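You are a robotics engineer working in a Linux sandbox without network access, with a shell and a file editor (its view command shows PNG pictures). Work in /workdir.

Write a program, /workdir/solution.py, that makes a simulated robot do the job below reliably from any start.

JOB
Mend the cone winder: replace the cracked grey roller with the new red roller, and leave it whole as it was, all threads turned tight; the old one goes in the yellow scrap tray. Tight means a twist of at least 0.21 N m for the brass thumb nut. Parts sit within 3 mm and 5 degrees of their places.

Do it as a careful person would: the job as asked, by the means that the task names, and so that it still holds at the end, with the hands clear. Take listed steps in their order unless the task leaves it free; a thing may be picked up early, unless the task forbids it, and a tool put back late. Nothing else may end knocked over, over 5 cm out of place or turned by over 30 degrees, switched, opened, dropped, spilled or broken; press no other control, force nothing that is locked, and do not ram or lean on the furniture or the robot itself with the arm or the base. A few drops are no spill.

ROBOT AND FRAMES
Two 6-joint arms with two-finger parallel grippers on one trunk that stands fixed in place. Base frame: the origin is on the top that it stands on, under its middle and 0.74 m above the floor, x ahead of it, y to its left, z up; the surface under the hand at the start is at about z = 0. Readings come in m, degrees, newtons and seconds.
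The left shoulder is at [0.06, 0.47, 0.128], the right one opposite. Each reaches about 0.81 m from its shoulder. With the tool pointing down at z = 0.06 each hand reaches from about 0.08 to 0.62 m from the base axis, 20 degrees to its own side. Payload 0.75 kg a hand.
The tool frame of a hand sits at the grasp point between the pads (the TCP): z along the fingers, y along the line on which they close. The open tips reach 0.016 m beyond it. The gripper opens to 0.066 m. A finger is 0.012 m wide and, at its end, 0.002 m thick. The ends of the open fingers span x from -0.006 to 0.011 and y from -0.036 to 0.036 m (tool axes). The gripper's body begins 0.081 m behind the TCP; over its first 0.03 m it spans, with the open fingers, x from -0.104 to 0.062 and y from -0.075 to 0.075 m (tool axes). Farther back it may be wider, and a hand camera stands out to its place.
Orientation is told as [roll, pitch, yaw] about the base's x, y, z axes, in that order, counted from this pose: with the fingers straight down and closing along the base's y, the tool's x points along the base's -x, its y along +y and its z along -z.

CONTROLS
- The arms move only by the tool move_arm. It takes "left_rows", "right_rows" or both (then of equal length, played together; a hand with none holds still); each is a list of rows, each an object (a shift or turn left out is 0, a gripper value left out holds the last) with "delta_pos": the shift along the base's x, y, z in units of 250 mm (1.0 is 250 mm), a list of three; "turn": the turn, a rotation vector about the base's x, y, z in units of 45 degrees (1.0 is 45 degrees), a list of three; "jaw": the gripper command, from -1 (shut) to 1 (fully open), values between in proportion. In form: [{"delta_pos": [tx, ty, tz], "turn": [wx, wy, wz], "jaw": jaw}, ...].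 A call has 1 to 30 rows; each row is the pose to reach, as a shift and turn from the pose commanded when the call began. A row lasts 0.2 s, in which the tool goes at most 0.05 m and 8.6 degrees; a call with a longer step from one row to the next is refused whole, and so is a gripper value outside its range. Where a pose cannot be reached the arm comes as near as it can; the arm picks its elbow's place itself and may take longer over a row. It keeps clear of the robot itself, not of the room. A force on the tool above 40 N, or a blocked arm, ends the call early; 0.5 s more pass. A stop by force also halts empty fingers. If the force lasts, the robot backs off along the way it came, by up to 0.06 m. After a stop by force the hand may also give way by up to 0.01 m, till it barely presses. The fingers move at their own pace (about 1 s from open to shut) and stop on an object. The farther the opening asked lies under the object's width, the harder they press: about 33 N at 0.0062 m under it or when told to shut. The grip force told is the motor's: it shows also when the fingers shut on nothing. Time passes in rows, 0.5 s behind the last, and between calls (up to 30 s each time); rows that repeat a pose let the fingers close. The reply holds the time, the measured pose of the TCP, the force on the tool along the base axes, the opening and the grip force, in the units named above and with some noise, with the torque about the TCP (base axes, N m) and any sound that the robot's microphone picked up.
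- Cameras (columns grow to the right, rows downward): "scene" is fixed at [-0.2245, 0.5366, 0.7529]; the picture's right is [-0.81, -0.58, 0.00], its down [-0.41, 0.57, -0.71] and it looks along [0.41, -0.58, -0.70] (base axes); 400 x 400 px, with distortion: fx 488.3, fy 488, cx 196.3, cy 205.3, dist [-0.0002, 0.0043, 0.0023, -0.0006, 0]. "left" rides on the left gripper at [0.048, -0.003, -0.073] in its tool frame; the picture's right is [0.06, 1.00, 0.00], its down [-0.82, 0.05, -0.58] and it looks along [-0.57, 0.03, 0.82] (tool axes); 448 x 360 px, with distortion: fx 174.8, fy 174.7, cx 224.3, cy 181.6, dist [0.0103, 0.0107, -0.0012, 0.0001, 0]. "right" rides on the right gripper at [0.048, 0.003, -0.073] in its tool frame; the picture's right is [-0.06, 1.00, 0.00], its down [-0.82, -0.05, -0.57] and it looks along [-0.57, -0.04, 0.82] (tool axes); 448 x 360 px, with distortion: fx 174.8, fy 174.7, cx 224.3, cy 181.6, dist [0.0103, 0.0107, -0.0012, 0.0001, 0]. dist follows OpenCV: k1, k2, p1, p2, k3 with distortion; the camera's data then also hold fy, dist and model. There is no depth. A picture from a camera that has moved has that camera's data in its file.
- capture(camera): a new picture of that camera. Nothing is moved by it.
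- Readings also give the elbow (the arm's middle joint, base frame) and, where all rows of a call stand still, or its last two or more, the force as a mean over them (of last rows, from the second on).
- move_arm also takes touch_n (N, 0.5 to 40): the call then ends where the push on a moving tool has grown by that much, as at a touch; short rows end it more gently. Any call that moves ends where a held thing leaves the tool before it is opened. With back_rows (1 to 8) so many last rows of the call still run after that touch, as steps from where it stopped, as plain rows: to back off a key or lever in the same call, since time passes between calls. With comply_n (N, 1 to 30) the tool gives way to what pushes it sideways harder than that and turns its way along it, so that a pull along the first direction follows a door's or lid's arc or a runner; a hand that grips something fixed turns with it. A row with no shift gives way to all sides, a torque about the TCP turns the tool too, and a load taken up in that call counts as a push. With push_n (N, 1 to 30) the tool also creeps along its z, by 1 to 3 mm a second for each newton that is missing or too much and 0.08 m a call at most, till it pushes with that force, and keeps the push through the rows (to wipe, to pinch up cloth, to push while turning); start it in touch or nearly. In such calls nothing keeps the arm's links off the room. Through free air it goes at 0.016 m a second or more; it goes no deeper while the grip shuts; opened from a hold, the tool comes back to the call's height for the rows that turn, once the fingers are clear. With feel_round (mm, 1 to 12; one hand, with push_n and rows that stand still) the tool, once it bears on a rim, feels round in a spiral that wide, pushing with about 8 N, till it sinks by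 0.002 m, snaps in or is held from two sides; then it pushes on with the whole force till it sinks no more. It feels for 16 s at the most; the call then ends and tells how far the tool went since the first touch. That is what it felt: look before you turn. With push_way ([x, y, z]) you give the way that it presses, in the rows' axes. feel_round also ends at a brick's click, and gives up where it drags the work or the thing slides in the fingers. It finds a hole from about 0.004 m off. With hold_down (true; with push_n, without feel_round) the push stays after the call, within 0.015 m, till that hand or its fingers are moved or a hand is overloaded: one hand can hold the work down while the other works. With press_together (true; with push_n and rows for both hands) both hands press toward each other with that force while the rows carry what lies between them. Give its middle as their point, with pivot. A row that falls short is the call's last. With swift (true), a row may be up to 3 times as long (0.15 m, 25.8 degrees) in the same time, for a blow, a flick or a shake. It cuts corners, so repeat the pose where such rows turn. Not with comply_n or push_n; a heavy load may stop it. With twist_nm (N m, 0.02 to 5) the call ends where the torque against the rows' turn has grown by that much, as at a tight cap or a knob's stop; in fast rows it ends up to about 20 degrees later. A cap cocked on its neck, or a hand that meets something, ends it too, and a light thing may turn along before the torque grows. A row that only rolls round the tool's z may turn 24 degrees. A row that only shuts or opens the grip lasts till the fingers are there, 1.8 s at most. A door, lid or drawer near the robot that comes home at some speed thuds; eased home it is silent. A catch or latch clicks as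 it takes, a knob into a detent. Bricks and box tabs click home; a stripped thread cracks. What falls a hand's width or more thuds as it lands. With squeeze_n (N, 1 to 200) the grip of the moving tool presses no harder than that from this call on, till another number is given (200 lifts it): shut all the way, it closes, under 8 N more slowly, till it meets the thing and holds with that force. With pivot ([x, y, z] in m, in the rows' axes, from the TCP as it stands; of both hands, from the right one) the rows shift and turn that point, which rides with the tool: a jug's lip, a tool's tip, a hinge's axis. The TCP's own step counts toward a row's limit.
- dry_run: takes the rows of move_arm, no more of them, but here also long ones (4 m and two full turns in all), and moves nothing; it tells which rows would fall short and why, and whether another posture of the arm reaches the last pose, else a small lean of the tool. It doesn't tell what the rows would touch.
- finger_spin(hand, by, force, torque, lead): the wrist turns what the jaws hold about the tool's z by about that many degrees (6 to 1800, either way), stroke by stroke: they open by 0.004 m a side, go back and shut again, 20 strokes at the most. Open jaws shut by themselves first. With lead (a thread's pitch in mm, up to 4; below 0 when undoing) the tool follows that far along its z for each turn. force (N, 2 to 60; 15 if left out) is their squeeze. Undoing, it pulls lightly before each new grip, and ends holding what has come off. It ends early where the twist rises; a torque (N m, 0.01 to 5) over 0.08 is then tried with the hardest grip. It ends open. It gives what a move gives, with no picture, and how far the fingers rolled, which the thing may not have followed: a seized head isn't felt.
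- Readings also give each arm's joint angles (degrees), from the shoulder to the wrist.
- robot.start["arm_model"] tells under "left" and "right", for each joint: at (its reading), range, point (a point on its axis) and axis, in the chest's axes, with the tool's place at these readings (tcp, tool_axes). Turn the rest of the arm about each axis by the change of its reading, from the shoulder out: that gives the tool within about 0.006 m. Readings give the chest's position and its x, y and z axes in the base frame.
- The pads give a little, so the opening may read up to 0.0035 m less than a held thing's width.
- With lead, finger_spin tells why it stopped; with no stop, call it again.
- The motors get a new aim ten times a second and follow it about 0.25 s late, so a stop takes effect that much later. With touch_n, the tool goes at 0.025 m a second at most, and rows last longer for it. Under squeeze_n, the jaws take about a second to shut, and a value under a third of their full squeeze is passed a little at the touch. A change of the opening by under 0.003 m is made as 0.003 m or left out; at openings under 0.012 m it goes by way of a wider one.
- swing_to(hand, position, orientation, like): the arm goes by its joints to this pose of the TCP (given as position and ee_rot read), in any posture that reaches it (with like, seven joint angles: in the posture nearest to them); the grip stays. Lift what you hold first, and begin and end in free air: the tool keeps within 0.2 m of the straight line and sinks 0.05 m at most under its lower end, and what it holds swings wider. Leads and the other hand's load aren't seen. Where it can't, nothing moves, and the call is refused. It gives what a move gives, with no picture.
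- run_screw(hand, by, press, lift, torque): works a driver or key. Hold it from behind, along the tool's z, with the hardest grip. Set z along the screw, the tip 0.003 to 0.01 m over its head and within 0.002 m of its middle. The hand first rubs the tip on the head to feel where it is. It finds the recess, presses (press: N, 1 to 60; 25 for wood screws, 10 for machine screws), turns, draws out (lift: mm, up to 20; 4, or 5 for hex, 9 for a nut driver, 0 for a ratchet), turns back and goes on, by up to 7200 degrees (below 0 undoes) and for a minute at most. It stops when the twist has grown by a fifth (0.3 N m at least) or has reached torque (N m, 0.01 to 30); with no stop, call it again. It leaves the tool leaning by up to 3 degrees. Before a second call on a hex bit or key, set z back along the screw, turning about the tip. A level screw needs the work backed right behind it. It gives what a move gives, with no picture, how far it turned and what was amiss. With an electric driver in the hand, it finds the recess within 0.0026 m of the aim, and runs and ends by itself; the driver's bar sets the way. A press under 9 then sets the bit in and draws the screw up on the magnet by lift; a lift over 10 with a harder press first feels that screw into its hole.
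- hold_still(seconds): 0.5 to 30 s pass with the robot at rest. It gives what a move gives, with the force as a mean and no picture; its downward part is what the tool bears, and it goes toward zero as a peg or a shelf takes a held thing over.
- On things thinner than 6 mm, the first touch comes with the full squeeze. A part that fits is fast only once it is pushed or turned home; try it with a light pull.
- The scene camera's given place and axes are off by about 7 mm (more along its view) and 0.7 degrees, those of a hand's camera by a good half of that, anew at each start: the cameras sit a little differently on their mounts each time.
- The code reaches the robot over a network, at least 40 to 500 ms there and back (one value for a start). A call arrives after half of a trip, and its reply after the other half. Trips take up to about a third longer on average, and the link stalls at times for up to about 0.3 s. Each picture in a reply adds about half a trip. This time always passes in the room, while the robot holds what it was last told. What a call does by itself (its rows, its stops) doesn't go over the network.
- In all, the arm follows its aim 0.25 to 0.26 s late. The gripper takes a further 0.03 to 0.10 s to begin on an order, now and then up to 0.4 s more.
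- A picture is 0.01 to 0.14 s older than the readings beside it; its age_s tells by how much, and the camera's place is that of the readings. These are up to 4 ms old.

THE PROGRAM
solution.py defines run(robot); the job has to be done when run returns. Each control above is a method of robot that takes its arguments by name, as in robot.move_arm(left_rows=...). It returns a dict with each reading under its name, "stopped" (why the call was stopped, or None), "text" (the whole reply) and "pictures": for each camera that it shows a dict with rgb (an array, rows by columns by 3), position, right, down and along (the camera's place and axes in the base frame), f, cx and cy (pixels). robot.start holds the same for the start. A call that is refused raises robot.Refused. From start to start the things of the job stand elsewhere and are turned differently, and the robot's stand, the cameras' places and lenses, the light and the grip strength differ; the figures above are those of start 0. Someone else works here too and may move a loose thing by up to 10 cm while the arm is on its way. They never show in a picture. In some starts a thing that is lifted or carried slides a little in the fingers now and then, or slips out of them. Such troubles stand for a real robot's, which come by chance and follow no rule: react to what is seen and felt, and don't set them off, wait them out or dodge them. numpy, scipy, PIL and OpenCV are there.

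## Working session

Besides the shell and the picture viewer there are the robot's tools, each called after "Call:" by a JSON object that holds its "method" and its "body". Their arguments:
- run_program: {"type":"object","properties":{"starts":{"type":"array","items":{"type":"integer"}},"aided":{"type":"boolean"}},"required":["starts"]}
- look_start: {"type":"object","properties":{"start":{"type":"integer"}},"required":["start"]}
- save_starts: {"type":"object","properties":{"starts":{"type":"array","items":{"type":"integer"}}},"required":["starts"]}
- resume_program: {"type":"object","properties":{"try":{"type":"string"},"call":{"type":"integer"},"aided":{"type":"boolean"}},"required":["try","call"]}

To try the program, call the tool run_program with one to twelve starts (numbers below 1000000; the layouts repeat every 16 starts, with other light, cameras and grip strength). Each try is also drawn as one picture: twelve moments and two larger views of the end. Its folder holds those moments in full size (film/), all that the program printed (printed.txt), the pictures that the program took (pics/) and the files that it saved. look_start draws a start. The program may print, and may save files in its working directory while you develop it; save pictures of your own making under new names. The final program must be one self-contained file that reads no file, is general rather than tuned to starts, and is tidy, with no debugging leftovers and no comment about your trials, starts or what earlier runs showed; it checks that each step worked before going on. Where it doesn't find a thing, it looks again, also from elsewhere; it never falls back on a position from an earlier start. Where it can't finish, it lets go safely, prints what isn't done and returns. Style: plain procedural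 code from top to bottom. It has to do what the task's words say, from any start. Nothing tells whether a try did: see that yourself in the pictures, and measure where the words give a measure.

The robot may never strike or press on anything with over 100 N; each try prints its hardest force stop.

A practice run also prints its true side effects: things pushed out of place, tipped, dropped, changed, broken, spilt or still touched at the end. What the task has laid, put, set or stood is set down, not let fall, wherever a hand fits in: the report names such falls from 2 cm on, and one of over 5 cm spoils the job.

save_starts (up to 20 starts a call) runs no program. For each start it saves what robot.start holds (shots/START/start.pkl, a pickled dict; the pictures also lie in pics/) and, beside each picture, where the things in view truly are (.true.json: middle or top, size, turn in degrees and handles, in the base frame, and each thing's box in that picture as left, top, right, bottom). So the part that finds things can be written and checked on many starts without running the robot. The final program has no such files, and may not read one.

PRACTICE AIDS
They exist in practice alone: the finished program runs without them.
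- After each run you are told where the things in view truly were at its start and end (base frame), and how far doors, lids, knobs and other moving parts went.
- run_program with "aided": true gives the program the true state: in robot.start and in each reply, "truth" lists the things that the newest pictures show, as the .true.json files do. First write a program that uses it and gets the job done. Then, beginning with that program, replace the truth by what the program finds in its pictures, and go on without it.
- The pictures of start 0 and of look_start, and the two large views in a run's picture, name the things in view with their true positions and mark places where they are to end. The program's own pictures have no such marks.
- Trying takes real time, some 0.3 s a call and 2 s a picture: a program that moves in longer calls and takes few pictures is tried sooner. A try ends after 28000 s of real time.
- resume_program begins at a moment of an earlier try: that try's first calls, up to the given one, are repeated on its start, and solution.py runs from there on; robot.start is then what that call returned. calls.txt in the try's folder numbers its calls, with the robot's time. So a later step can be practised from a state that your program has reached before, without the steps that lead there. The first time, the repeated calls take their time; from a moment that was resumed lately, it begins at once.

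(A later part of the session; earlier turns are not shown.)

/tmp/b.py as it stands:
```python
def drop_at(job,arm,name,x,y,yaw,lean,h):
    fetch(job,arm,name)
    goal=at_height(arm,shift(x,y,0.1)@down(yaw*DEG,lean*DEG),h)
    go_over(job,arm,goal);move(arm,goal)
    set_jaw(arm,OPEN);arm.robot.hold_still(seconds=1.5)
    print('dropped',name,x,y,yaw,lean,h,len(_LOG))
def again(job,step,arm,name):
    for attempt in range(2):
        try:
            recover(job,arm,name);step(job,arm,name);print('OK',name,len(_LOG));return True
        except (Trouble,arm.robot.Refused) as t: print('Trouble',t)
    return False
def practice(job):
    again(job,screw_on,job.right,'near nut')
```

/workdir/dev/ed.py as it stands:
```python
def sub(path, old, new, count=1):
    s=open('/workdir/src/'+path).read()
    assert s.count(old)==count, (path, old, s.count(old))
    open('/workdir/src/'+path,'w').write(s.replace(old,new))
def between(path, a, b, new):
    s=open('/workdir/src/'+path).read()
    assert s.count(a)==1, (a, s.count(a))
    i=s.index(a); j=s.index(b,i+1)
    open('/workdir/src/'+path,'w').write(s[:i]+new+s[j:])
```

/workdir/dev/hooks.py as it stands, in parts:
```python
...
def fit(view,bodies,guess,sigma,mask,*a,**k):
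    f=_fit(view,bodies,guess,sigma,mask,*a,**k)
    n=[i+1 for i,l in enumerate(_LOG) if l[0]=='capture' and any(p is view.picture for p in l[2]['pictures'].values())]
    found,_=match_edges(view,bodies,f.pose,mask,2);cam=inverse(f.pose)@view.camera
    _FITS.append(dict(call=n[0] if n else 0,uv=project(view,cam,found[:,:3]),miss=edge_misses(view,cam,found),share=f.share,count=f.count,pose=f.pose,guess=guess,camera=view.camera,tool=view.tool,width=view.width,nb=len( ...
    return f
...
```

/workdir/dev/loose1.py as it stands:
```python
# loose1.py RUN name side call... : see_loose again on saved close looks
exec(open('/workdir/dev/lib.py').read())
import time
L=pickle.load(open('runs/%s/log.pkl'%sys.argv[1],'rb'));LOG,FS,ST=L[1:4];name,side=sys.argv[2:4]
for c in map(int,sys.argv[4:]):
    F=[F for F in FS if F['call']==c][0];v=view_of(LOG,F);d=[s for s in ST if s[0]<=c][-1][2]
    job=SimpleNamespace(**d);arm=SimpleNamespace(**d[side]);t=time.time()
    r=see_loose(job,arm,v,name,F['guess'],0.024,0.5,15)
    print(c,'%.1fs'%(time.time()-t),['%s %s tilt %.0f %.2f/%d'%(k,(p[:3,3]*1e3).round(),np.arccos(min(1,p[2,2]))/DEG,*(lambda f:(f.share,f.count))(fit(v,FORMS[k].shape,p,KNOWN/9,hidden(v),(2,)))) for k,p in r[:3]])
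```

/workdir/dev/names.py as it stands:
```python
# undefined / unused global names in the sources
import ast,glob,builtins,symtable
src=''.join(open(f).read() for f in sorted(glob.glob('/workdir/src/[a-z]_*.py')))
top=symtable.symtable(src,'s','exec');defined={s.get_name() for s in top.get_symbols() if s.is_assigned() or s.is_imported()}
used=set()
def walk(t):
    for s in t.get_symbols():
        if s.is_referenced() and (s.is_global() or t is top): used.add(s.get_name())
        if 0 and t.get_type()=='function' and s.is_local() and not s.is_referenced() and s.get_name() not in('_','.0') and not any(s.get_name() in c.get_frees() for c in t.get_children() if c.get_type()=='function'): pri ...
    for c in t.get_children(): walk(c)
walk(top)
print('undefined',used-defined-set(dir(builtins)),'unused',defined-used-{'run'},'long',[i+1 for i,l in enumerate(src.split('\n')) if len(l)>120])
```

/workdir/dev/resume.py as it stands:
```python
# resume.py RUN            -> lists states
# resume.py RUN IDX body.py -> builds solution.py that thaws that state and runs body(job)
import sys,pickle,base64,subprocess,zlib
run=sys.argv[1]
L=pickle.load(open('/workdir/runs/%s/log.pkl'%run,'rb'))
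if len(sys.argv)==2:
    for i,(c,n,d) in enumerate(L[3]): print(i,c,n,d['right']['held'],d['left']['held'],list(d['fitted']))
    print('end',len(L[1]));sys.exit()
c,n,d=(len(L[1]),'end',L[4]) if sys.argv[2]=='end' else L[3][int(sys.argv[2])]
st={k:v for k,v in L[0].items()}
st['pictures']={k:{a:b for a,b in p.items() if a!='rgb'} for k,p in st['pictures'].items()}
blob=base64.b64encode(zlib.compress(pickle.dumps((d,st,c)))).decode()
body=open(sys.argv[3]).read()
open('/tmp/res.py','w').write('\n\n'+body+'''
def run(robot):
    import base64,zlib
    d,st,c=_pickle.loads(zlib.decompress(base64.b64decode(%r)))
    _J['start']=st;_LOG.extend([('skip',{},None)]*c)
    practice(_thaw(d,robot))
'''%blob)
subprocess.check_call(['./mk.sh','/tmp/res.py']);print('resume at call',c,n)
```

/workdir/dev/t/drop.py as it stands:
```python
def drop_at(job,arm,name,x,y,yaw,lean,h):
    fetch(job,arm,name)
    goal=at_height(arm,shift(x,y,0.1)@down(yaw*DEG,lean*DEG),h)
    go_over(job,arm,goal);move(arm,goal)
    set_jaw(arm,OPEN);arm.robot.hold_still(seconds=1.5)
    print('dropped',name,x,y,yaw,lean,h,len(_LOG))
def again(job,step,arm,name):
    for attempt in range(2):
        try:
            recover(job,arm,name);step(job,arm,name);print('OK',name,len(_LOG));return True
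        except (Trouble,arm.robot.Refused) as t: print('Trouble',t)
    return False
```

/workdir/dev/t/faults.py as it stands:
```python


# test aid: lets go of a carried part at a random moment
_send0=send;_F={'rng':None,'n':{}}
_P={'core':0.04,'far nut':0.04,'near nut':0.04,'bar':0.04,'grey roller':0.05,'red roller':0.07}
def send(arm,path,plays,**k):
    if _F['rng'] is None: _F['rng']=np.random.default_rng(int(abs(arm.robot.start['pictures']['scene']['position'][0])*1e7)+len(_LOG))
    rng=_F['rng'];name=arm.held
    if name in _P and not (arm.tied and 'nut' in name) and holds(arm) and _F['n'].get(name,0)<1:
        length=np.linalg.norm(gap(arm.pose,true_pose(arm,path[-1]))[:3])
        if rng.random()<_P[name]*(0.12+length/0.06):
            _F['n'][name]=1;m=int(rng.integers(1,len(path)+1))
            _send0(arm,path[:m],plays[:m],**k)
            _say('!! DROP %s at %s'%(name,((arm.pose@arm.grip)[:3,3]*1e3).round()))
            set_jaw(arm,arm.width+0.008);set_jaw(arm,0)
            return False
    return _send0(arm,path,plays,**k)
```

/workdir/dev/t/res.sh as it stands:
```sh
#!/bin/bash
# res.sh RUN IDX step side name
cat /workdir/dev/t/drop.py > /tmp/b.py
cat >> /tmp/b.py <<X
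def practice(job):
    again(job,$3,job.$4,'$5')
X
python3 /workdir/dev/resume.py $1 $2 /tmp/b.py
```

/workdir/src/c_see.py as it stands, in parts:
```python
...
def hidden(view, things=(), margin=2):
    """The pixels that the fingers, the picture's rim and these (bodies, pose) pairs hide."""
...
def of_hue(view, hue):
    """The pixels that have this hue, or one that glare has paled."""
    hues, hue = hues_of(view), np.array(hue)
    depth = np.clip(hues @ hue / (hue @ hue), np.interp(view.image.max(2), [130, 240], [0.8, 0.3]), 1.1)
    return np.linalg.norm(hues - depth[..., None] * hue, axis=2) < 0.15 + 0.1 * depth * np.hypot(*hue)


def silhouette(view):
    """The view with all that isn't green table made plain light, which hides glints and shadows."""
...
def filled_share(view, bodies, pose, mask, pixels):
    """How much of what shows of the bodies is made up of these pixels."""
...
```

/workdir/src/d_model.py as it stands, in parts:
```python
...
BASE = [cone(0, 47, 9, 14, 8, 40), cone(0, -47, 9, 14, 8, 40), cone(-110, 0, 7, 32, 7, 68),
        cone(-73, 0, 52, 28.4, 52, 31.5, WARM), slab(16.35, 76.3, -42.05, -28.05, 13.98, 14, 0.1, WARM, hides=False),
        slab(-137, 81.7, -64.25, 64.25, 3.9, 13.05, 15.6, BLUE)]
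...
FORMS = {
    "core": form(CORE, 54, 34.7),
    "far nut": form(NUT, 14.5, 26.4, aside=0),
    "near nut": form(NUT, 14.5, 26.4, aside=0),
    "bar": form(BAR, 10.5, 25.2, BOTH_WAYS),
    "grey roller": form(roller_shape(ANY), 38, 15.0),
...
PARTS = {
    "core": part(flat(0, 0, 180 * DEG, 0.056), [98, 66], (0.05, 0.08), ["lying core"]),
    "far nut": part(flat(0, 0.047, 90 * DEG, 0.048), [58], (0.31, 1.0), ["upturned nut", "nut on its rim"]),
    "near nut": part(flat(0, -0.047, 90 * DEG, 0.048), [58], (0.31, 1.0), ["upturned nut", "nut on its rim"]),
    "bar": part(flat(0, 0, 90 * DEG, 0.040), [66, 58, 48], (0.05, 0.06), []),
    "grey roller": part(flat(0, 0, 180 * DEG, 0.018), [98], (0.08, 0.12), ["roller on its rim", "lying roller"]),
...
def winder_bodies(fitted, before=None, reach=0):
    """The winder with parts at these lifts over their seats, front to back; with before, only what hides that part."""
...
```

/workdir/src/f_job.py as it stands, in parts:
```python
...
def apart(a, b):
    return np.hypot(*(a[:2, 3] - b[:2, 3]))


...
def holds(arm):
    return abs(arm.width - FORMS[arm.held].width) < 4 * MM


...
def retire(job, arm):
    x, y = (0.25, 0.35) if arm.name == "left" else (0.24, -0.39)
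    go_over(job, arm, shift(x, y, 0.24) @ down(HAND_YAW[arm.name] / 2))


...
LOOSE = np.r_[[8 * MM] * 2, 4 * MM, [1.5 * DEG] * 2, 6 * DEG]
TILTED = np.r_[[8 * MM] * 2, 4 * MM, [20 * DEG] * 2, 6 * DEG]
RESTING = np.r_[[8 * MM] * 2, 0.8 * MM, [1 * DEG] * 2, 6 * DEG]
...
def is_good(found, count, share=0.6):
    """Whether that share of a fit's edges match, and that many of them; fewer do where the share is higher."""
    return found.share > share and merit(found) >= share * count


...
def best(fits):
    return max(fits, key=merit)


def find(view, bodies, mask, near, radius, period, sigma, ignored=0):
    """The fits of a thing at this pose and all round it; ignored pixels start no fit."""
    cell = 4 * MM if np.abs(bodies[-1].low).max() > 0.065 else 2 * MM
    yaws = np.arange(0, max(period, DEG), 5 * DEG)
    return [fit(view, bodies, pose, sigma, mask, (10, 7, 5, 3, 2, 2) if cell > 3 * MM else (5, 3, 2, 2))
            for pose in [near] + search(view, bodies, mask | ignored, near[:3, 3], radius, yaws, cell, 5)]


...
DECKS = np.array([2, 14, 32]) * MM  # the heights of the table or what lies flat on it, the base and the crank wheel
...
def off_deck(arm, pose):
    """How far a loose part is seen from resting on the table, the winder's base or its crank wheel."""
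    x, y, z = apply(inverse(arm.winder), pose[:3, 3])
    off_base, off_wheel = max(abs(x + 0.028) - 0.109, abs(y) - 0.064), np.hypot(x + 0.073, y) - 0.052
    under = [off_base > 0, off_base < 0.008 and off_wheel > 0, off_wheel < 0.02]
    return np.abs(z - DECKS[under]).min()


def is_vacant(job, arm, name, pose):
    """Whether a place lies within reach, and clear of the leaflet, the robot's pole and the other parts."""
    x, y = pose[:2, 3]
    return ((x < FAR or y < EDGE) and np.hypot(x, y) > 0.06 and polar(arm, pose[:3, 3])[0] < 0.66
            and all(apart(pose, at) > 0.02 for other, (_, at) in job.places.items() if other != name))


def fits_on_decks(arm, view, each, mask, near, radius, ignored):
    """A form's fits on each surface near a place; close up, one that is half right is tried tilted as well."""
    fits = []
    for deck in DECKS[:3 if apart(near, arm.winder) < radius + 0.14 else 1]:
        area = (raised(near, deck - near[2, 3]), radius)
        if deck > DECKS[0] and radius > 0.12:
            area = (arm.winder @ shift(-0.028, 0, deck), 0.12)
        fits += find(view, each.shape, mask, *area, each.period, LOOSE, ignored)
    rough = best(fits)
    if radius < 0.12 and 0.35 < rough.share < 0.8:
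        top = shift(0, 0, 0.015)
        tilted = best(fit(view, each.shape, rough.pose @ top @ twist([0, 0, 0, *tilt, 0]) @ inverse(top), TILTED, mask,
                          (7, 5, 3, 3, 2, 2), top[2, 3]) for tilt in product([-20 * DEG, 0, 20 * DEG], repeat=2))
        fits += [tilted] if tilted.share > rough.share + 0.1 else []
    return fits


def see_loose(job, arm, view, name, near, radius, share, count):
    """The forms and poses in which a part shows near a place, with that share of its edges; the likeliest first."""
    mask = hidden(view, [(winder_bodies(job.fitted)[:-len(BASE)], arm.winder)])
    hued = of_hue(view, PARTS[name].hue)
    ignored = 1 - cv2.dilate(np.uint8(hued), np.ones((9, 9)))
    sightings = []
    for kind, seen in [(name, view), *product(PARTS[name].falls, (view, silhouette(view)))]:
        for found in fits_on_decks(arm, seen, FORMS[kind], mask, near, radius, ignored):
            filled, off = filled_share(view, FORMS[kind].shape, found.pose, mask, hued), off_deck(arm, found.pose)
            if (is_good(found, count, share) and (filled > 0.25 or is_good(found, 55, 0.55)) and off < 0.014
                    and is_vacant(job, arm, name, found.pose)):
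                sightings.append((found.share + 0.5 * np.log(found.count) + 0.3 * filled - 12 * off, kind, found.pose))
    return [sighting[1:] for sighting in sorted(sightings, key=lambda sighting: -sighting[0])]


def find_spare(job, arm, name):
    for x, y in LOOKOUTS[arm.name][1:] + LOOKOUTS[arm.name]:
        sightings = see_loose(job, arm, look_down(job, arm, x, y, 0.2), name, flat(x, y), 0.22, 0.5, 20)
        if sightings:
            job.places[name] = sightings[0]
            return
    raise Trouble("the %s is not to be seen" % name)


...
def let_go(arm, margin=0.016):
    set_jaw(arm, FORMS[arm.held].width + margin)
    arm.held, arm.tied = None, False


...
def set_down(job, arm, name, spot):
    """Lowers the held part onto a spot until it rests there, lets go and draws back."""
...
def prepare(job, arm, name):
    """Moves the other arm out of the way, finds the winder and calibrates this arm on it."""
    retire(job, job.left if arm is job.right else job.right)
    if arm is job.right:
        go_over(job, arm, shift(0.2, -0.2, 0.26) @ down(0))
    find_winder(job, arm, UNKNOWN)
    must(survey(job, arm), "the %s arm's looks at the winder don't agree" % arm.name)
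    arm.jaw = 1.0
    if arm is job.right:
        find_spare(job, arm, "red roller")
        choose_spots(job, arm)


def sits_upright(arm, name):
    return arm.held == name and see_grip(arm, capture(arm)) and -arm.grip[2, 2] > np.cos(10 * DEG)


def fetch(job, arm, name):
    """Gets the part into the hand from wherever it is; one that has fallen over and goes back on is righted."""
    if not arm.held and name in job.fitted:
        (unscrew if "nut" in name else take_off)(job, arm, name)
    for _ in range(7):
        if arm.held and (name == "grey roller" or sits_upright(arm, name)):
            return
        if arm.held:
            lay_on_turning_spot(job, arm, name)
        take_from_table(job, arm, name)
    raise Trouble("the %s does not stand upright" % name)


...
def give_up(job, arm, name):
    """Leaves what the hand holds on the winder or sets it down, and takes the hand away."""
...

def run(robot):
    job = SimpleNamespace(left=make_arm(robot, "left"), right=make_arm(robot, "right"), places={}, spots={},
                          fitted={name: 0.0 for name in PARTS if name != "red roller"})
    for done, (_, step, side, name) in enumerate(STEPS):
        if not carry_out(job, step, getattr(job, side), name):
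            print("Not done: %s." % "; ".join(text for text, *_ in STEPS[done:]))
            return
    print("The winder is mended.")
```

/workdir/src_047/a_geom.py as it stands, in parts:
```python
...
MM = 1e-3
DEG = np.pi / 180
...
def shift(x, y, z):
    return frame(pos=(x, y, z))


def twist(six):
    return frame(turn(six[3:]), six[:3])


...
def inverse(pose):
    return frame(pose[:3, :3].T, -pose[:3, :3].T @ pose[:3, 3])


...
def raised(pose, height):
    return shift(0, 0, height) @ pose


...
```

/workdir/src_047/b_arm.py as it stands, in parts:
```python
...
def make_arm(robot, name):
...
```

View /workdir/pics/m.png

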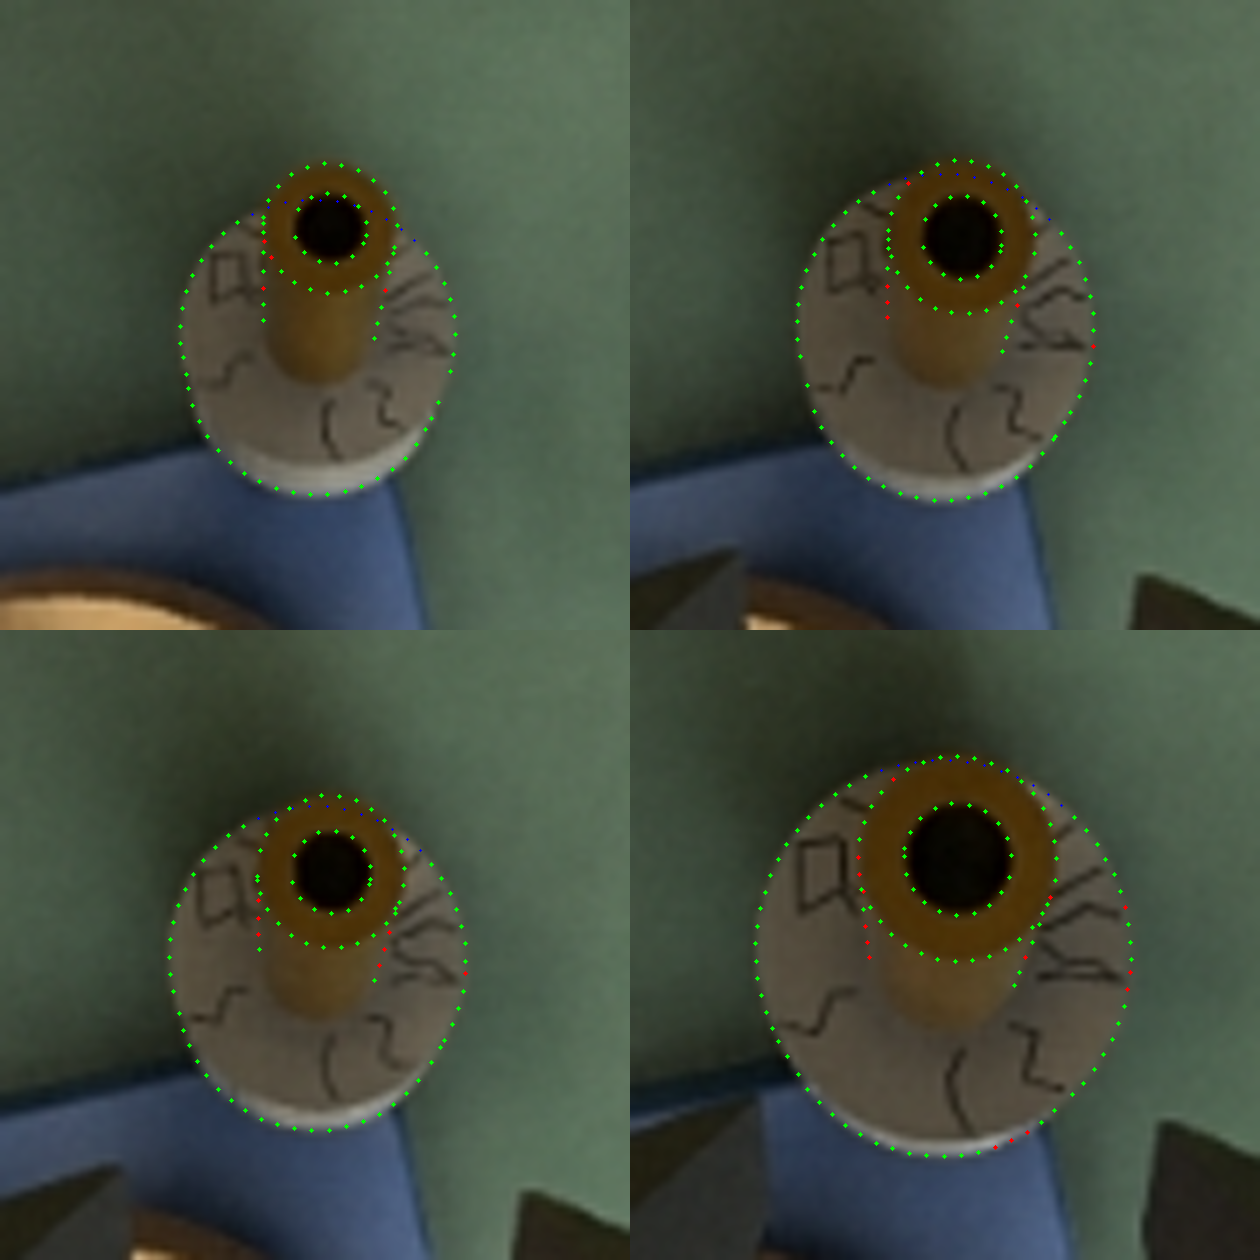

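```bash
cd /workdir && cat > /tmp/e.py <<'X'
exec(open('/workdir/dev/ed.py').read())
between('f_job.py','def fits_on_decks','def find_spare','''def fits_on_decks(arm, view, each, mask, near, radius, ignored):
    """A form's fits on each surface near a place."""
    fits = []
    for deck in DECKS[:3 if apart(near, arm.winder) < radius + 0.14 else 1]:
        area = (raised(near, deck - near[2, 3]), radius)
        if deck > DECKS[0] and radius > 0.12:
            area = (arm.winder @ shift(-0.028, 0, deck), 0.12)
        fits += find(view, each.shape, mask, *area, each.period, LOOSE, ignored)
    return fits


def fit_leaning(view, shape, mask, rough):
    """The fit of a part that leans on an edge, in a list, if it is clearly better than its rough upright fit."""
    pivot, tilts = shift(0, 0, 0.015), np.arange(-36, 37, 12) * DEG
    starts = [rough.pose @ pivot @ twist([0, 0, 0, *tilt, 0]) @ inverse(pivot) for tilt in product(tilts, tilts)]
    found = best(fit(view, shape, start, TILTED, mask, (7, 5, 3, 3, 2, 2), pivot[2, 3]) for start in starts)
    return [found] if found.share > rough.share + 0.15 else []


def see_loose(job, arm, view, name, near, radius, share, count):
    """The forms and poses in which a part shows near a place, with that share of its edges; the likeliest first."""
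    mask = hidden(view, [(winder_bodies(job.fitted)[:-len(BASE)], arm.winder)])
    hued = of_hue(view, PARTS[name].hue)
    ignored = 1 - cv2.dilate(np.uint8(hued), np.ones((9, 9)))
    sightings = []
    for kind, seen in [(name, view), *product(PARTS[name].falls, (view, silhouette(view)))]:
        fits = fits_on_decks(arm, seen, FORMS[kind], mask, near, radius, ignored)
        if kind == name and radius < 0.12 and 0.35 < best(fits).share < 0.8:
            fits += fit_leaning(view, FORMS[kind].shape, mask, best(fits))
        for found in fits:
            filled, off = filled_share(view, FORMS[kind].shape, found.pose, mask, hued), off_deck(arm, found.pose)
            if (is_good(found, count, share) and (filled > 0.25 or is_good(found, 55, 0.55)) and off < 0.014
                    and is_vacant(job, arm, name, found.pose)):
                sightings.append((found.share + 0.5 * np.log(found.count) + 0.3 * filled - 12 * off, kind, found.pose))
    return [sighting[1:] for sighting in sorted(sightings, key=lambda sighting: -sighting[0])]


''')
sub('f_job.py','TILTED = np.r_[[8 * MM] * 2, 4 * MM, [20 * DEG] * 2, 6 * DEG]','TILTED = np.r_[[8 * MM] * 2, 4 * MM, [10 * DEG] * 2, 6 * DEG]')
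X
python3 /tmp/e.py; python3 dev/names.py
python3 dev/loose1.py 052_start27 "grey roller" left 623 626 631 634 652 655 658;python3 dev/loose1.py 046_start3 "near nut" right 406 410 413 418 422 425;python3 dev/loose1.py 047_start10 "red roller" right 617 620 623 628 632 635; python3 dev/loose1.py 048_start25 "near nut" right 947 951 954 1009 1013 1016 1044 1047 1050 1078 1082 1085 1147 1150 1206 1209 1277
```

```text
undefined set() unused set() long []
623 4.5s ['grey roller [190. 110.  11.] tilt 30 0.96/86', 'grey roller [190. 116.  14.] tilt 1 0.51/48']
626 5.7s ['grey roller [190. 110.  11.] tilt 31 0.95/92']
631 4.0s ['grey roller [191. 111.  13.] tilt 30 0.91/62', 'grey roller [191. 116.  15.] tilt 1 0.56/40', 'grey roller [191. 116.  15.] tilt 1 0.56/40']
634 4.1s ['grey roller [190. 110.  10.] tilt 31 0.93/90']
652 4.3s ['grey roller [190. 110.  11.] tilt 30 0.91/81', 'grey roller [190. 116.  14.] tilt 1 0.55/52']
655 4.1s ['grey roller [190. 110.  10.] tilt 31 0.92/90']
658 4.2s ['grey roller [189. 110.  11.] tilt 31 0.89/110']
406 2.1s ['near nut [ 130. -186.    4.] tilt 0 0.63/33', 'near nut [ 130. -186.    4.] tilt 1 0.63/33', 'near nut [ 130. -187.   10.] tilt 1 0.62/33']
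410 2.2s ['near nut [ 131. -178.    8.] tilt 51 0.91/73', 'near nut [ 129. -188.    3.] tilt 1 0.62/50', 'near nut [ 129. -189.    3.] tilt 1 0.62/50']
413 2.3s ['near nut [ 130. -179.    9.] tilt 48 0.88/77']
418 2.7s ['near nut [ 129. -186.   13.] tilt 0 0.73/33', 'near nut [ 129. -186.   13.] tilt 1 0.76/34', 'near nut [ 129. -186.    4.] tilt 0 0.70/30']
422 2.4s ['near nut [ 130. -178.    8.] tilt 51 0.89/72', 'near nut [ 128. -189.    3.] tilt 1 0.63/51', 'near nut [ 129. -188.    2.] tilt 1 0.64/51']
425 2.6s ['near nut [ 130. -184.    6.] tilt 24 0.58/52']
617 2.2s ['red roller [ 112. -183.    6.] tilt 15 0.97/85', 'red roller [ 112. -182.    7.] tilt 0 0.61/56', 'red roller [ 112. -182.    7.] tilt 0 0.58/53']
620 2.2s ['red roller [ 112. -183.    5.] tilt 16 0.92/92', 'red roller [ 112. -182.    6.] tilt 1 0.60/59', 'red roller [ 112. -182.    6.] tilt 1 0.59/59']
623 2.2s ['red roller [ 112. -183.    6.] tilt 15 0.92/113', 'red roller [ 112. -182.    6.] tilt 1 0.55/65', 'red roller [ 112. -182.    6.] tilt 2 0.55/65']
628 2.2s ['red roller [ 113. -183.    5.] tilt 16 0.91/59', 'red roller [ 112. -182.    5.] tilt 1 0.63/45', 'red roller [ 112. -182.    5.] tilt 1 0.62/44']
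632 1.2s ['red roller [ 113. -183.    5.] tilt 16 0.85/91', 'red roller [ 112. -182.    7.] tilt 2 0.55/60']
635 1.1s ['red roller [ 113. -183.    5.] tilt 15 0.86/113']
947 0.4s ['nut on its rim [ 199. -236.    3.] tilt 1 0.17/5']
951 0.3s ['nut on its rim [ 198. -237.   -1.] tilt 11 0.40/16', 'nut on its rim [ 199. -236.    1.] tilt 1 0.36/14', 'nut on its rim [ 198. -236.   -5.] tilt 11 0.62/24']
954 1.3s ['nut on its rim [ 198. -236.   -4.] tilt 10 0.88/42', 'nut on its rim [ 197. -237.    4.] tilt 1 0.43/21', 'nut on its rim [ 198. -237.   -1.] tilt 10 0.57/28']
1009 0.2s ['near nut [ 499. -635.   -3.] tilt 0 0.91/48', 'upturned nut [ 499. -634.   -1.] tilt 1 0.77/47']
1013 1.2s ['near nut [ 500. -631.   -5.] tilt 14 1.00/63', 'near nut [ 499. -634.   -3.] tilt 1 0.78/53', 'near nut [ 499. -634.   -3.] tilt 1 0.78/52']
1016 0.4s ['near nut [ 499. -634.   -2.] tilt 0 0.80/65', 'near nut [ 499. -630.   -4.] tilt 14 0.68/50', 'upturned nut [ 499. -634.    1.] tilt 1 0.59/55']
1044 0.3s ['nut on its rim [ 500. -628.    0.] tilt 0 0.29/9', 'nut on its rim [ 500. -628.    0.] tilt 0 0.29/9']
1047 0.4s ['nut on its rim [ 501. -628.   -2.] tilt 7 0.40/16', 'nut on its rim [ 499. -629.   -1.] tilt 0 0.74/29', 'nut on its rim [ 500. -628.   -1.] tilt 0 0.46/18']
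1050 0.4s ['nut on its rim [ 500. -629.   -1.] tilt 0 0.83/39', 'nut on its rim [ 499. -629.   -2.] tilt 0 0.83/39', 'nut on its rim [ 500. -628.   -2.] tilt 0 0.81/38']
1078 0.2s ['near nut [ 498. -636.   -5.] tilt 1 0.92/49', 'upturned nut [ 498. -636.   -3.] tilt 1 0.80/49', 'upturned nut [ 498. -638.   10.] tilt 1 0.22/14']
1082 1.2s ['near nut [ 498. -632.   -9.] tilt 9 0.83/52', 'upturned nut [ 498. -635.   -3.] tilt 1 0.70/54', 'upturned nut [ 498. -635.   -3.] tilt 0 0.68/52']
1085 1.3s ['upturned nut [ 498. -635.   -2.] tilt 0 0.69/64', 'upturned nut [ 498. -635.   -3.] tilt 1 0.68/63', 'near nut [ 498. -635.   -6.] tilt 0 0.69/55']
1147 1.3s ['near nut [ 502. -630.   -5.] tilt 14 0.94/59', 'near nut [ 500. -634.   -2.] tilt 1 0.76/52', 'near nut [ 500. -635.   -2.] tilt 0 0.75/51']
1150 1.7s ['near nut [ 500. -635.   -2.] tilt 0 0.77/62', 'near nut [ 500. -630.   -4.] tilt 15 0.68/50', 'upturned nut [ 500. -636.    8.] tilt 15 0.15/13']
1206 1.2s ['near nut [ 501. -630.   -8.] tilt 10 0.83/53', 'upturned nut [ 500. -633.   -2.] tilt 0 0.68/54', 'upturned nut [ 500. -633.   -2.] tilt 1 0.69/53']
1209 1.3s ['upturned nut [ 500. -633.   -3.] tilt 0 0.67/63', 'near nut [ 501. -633.   -6.] tilt 0 0.64/52', 'upturned nut [ 500. -630.   -4.] tilt 11 0.62/55']
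1277 1.6s ['near nut [ 499. -634.   -2.] tilt 1 0.75/61', 'near nut [ 499. -630.   -4.] tilt 14 0.70/52', 'upturned nut [ 498. -636.    9.] tilt 14 0.12/11']
```

```bash
cd /workdir && cat > /tmp/e.py <<'X'
exec(open('/workdir/dev/ed.py').read())
sub('f_job.py','''    sightings = []
    for kind, seen in [(name, view), *product(PARTS[name].falls, (view, silhouette(view)))]:
        fits = fits_on_decks(arm, seen, FORMS[kind], mask, near, radius, ignored)
        if kind == name and radius < 0.12 and 0.35 < best(fits).share < 0.8:
''','''    falls = PARTS[name].falls if name in job.unsure else []
    may_lean = name in job.unsure and radius < 0.12 and apart(near, job.spots["turning"]) > 0.04
    sightings = []
    for kind, seen in [(name, view), *product(falls, (view, silhouette(view)))]:
        fits = fits_on_decks(arm, seen, FORMS[kind], mask, near, radius, ignored)
        if may_lean and seen is view and kind in (name, "upturned nut") and 0.35 < best(fits).share < 0.8:
''')
sub('f_job.py','''sits_upright(arm, name)):
            return
''','''sits_upright(arm, name)):
            job.unsure.discard(name)
            return
''')
sub('f_job.py','''on it."""
    if arm.held and not holds(arm):
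''','''on it."""
    job.unsure.add(name)
    if arm.held and not holds(arm):
''')
between('f_job.py','def run(robot)','    for done','''def run(robot):
    # What is known of the parts: the lifts of those on the winder, the forms and poses of the loose ones, where each
    # is to be put down, and which may not stand upright.
    job = SimpleNamespace(left=make_arm(robot, "left"), right=make_arm(robot, "right"),
                          fitted={name: 0.0 for name in PARTS if name != "red roller"}, places={}, spots={},
                          unsure={"red roller"})
''')
X
python3 /tmp/e.py; python3 dev/names.py
sed -i "s/    job=SimpleNamespace(\*\*d)$/    job=SimpleNamespace(**{'unsure':set(),**d})/" dev/hooks.py; sed -i "s/job=SimpleNamespace(\*\*d)/job=SimpleNamespace(**{**d,'unsure':{name}})/" dev/loose1.py
dev/t/res.sh 048_start27 42 scrap left "grey roller"
```

```text
undefined set() unused set() long []
resume at call 615 recover
```

Call:
{"method": "resume_program", "body": {"try": "048_start27", "call": 615}}

```text
start 27: the program ran to its end; ended at 1337 s after 44 calls; force stops 0; side effects: none; picture: runs/054_start27/film.png
truly, at the start (base frame, m): blue winder base middle [0.169, -0.015, 0.052], turned -73.0 degrees; crank wheel middle [0.156, 0.028, 0.043], turned -73.0 degrees; new red roller middle [0.159, -0.259, 0.03], turned -74.0 degrees; bridge bar middle [0.177, -0.041, 0.044], turned -73.0 degrees; cream winding core middle [0.177, -0.041, 0.099], turned -73.0 degrees; brass thumb nut middle [0.132, -0.055, 0.055], turned -73.0 degrees; brass thumb nut middle [0.222, -0.028, 0.055], turned -73.0 degrees; cracked grey roller middle [0.177, -0.041, 0.042], turned -73.0 degrees; scrap top [0.201, 0.265, 0.004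], turned -85.0 degrees; cone winder leaflet middle [0.434, -0.015, 0.133], turned -88.0 degrees; spares board middle [0.159, -0.259, 0.003], turned -74.0 degrees; yellow scrap tray middle [0.201, 0.265, 0.013], turned -85.0 degrees
truly, at the end (base frame, m): blue winder base middle [0.168, -0.016, 0.052], turned -73.0 degrees; crank wheel middle [0.155, 0.027, 0.043], turned -73.0 degrees; new red roller middle [0.159, -0.259, 0.03], turned -74.0 degrees; bridge bar middle [0.295, -0.632, 0.004], turned -90.0 degrees; cream winding core middle [0.393, -0.57, 0.043], turned -90.0 degrees; brass thumb nut middle [0.352, -0.493, 0.008], turned -112.0 degrees; brass thumb nut middle [0.298, -0.492, 0.008], turned -113.0 degrees; cracked grey roller middle [0.201, 0.264, 0.028], turned 111.0 degrees; scrap top [0.201, 0.265, 0.004], turned -85.0 degrees; yellow scrap tray middle [0.201, 0.265, 0.013], turned -85.0 degrees; spares board middle [0.159, -0.259, 0.003], turned -74.0 degrees; blue towel middle [0.29, 0.566, 0.026], its own corners [[0.234, 0.48, 0.009], [0.267, 0.535, 0.001], [0.325, 0.65, 0.001], [0.23, 0.53, 0.014]], 16% lying open; cone winder leaflet middle [0.434, -0.015, 0.133], turned -88.0 degrees
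OK grey roller 659
cpu 12.6 calls 659 pics 8
```

```bash
cd /workdir && cut -c1-190 runs/054_start27/trace.txt | tail -30; dev/t/res.sh 045_start3 15 park right "near nut"
```

```text
 615 recover ['grey roller']
 616 scrap ['grey roller']
 621  in tray False
 621  take_from_table ['grey roller']
 621   locate ['grey roller']
 621    close_in ['grey roller']
 623     loose grey roller [190 110  11] 3 f28 0.93/84; grey roller [190 116  14] 0 f13 0.53/49 
 627     loose grey roller [190 110  11] 4 f151 0.90/87; grey roller [190 110  10] 3 f145 0.91/86 
 630     loose grey roller [190 110  10] 5 f235 0.98/106; grey roller [190 110  11] 6 f241 0.97/105 
 635   slide True [0.8 -0.8 1.1 | -0.1 -0.2 0.1] w 30.9 F [ 1 -3  7] b 0.7 Tz 0.01
 638   settle True [-0.4 0.0 0.0 | -0.1 0.0 -0.0]
 643  carried at 28
 644  set_down ['grey roller']
 645   carried at 29
 651   slide False [-0.6 0.8 -9.7 | 0.3 -0.2 -0.3] w 14.6 F [-1 -1  8] b 2.5 Tz -0.11
 657  in tray True
 657  retire 
resume at call 398 recover
```

Call:
{"method": "resume_program", "body": {"try": "045_start3", "call": 398}}

```text
start 3: the program ran to its end; ended at 911 s after 66 calls; force stops 0; side effects: none; picture: runs/055_start3/film.png
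truly, at the start (base frame, m): blue winder base middle [0.145, -0.065, 0.052], turned -83.0 degrees; crank wheel middle [0.139, -0.02, 0.043], turned -83.0 degrees; new red roller middle [0.142, -0.283, 0.03], turned -106.0 degrees; bridge bar middle [0.148, -0.092, 0.044], turned -83.0 degrees; cream winding core middle [0.148, -0.092, 0.099], turned -83.0 degrees; brass thumb nut middle [0.102, -0.098, 0.055], turned -83.0 degrees; brass thumb nut middle [0.195, -0.086, 0.055], turned -83.0 degrees; cracked grey roller middle [0.148, -0.092, 0.042], turned -83.0 degrees; scrap top [0.11, 0.284, 0.004], turned -77.0 degrees; blue towel middle [0.29, 0.516, 0.026], its own corners [[0.234, 0.43, 0.009], [0.267, 0.485, 0.001], [0.325, 0.6, 0.001], [0.23, 0.48, 0.014]], 16% lying open; spares board middle [0.142, -0.283, 0.003], turned -106.0 degrees; cone winder leaflet middle [0.427, 0.015, 0.133], turned -81.0 degrees; yellow scrap tray middle [0.11, 0.284, 0.013], turned -77.0 degrees
truly, at the end (base frame, m): blue winder base middle [0.145, -0.065, 0.052], turned -82.0 degrees; crank wheel middle [0.139, -0.02, 0.043], turned -82.0 degrees; new red roller middle [0.142, -0.283, 0.03], turned -106.0 degrees; bridge bar middle [0.149, -0.092, 0.044], turned -82.0 degrees; cream winding core middle [0.387, -0.574, 0.043], turned -91.0 degrees; brass thumb nut middle [0.35, -0.496, 0.008], turned -145.0 degrees; brass thumb nut middle [0.294, -0.495, 0.008], turned -115.0 degrees; cracked grey roller middle [0.149, -0.092, 0.042], turned -83.0 degrees; scrap top [0.11, 0.284, 0.004], turned -77.0 degrees; blue towel middle [0.29, 0.516, 0.026], its own corners [[0.234, 0.43, 0.009], [0.267, 0.485, 0.001], [0.325, 0.6, 0.001], [0.23, 0.48, 0.014]], 16% lying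 open; yellow scrap tray middle [0.11, 0.284, 0.013], turned -77.0 degrees; spares board middle [0.142, -0.283, 0.003], turned -106.0 degrees; cone winder leaflet middle [0.427, 0.015, 0.133], turned -81.0 degrees
OK near nut 464
cpu 12.0 calls 464 pics 13
```

```bash
cd /workdir && cut -c1-190 runs/055_start3/trace.txt | grep -v -e take_from -e locate -e close_in | tail -30
```

```text
 398 recover ['near nut']
 402  look f0 0.74/199 W [146.4 -87.1 0.1 | 0.1 0.3 -80.8]
 404  look f1 0.70/204 W [146.3 -87.1 -0.0 | 0.1 0.3 -80.9]
 404  seat near nut f7 0.21/17 False
 404 park ['near nut']
 406     loose near nut [ 130 -178    6] 52 f68 0.98/48; near nut [ 130 -186    4] 41 f8 0.67/35 
 407     reach yaw 83 tilt 15
 410     loose near nut [ 130 -178    8] 50 f202 0.85/66; near nut [ 130 -178    8] 50 f196 0.85/66 
 411     reach yaw 82 tilt 15
 413     loose near nut [ 130 -178    9] 50 f341 0.85/75; upturned nut [ 130 -181   10] 50 f409 0.84/82 
 414   reach yaw 82 tilt 15
 418   slide True [-0.2 0.7 1.2 | 0.1 0.0 -0.1] w 42.5 F [1 2 7] b 0.0 Tz 0.05
 420   settle True [0.2 0.2 -0.3 | 0.5 -0.1 -0.1]
 423  grip True f474 0.87/55 [8.1 0.4 2.5 | -0.2 -35.8 -0.1]
 423  lay_on_turning_spot ['near nut']
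 423   set_down ['near nut']
 426    carried at 35
 432    slide False [-1.8 1.5 -12.8 | -0.2 1.2 -0.1] w 27.0 F [13  2  4] b 4.3 Tz -0.34
 437     loose near nut [ 502 -620    3] 90 f476 0.84/47; near nut [ 502 -620    3] 0 f477 0.82/46 
 440     loose near nut [ 502 -620    2] 90 f506 0.81/58; near nut [ 502 -620    2] 0 f507 0.81/58 
 443     loose near nut [ 502 -621    3] 0 f537 0.90/80; near nut [ 502 -620    3] 89 f536 0.89/79 
 449   slide True [0.6 -1.2 1.6 | 0.3 0.6 -0.1] w 42.2 F [11 -6  1] b 0.0 Tz -0.02
 451   settle True [0.4 -0.1 0.6 | 0.3 0.6 -0.1]
 454  grip True f566 0.96/78 [-0.5 0.5 -0.2 | 0.5 -0.4 -0.1]
 454  set_down ['near nut']
 456   carried at 78
 461   slide False [-0.2 0.1 -11.8 | 0.0 0.1 -0.0] w 27.0 F [-16   2  10] b 10.9 Tz -0.01
 464  stands f569 0.49/42 [-0.7 -1.1 5.2 | 1.3 0.4 0.1]
```

```bash
cd /workdir && cat > /tmp/e.py <<'X'
exec(open('/workdir/dev/ed.py').read())
between('f_job.py','def give_up','STEPS = [','''def give_up(job, arm, name):
    """Leaves what the hand holds on the winder or sets it down, and takes the hand away."""
    for _ in range(3):
        try:
            if arm.held and holds(arm) and not arm.tied:
                set_down(job, arm, name, job.spots[name if arm is job.left else "turning"])
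            if arm.held:
                let_go(arm, 0.009)
            retire(job, arm)
            return
        except (Trouble, arm.robot.Refused) as trouble:
            print("The hand is not clear yet: %s." % trouble)


''')
X
python3 /tmp/e.py; python3 dev/names.py; ./mk.sh dev/t/faults.py; rm -rf runs/00* runs/01* runs/02*
```

```text
undefined set() unused set() long []
```

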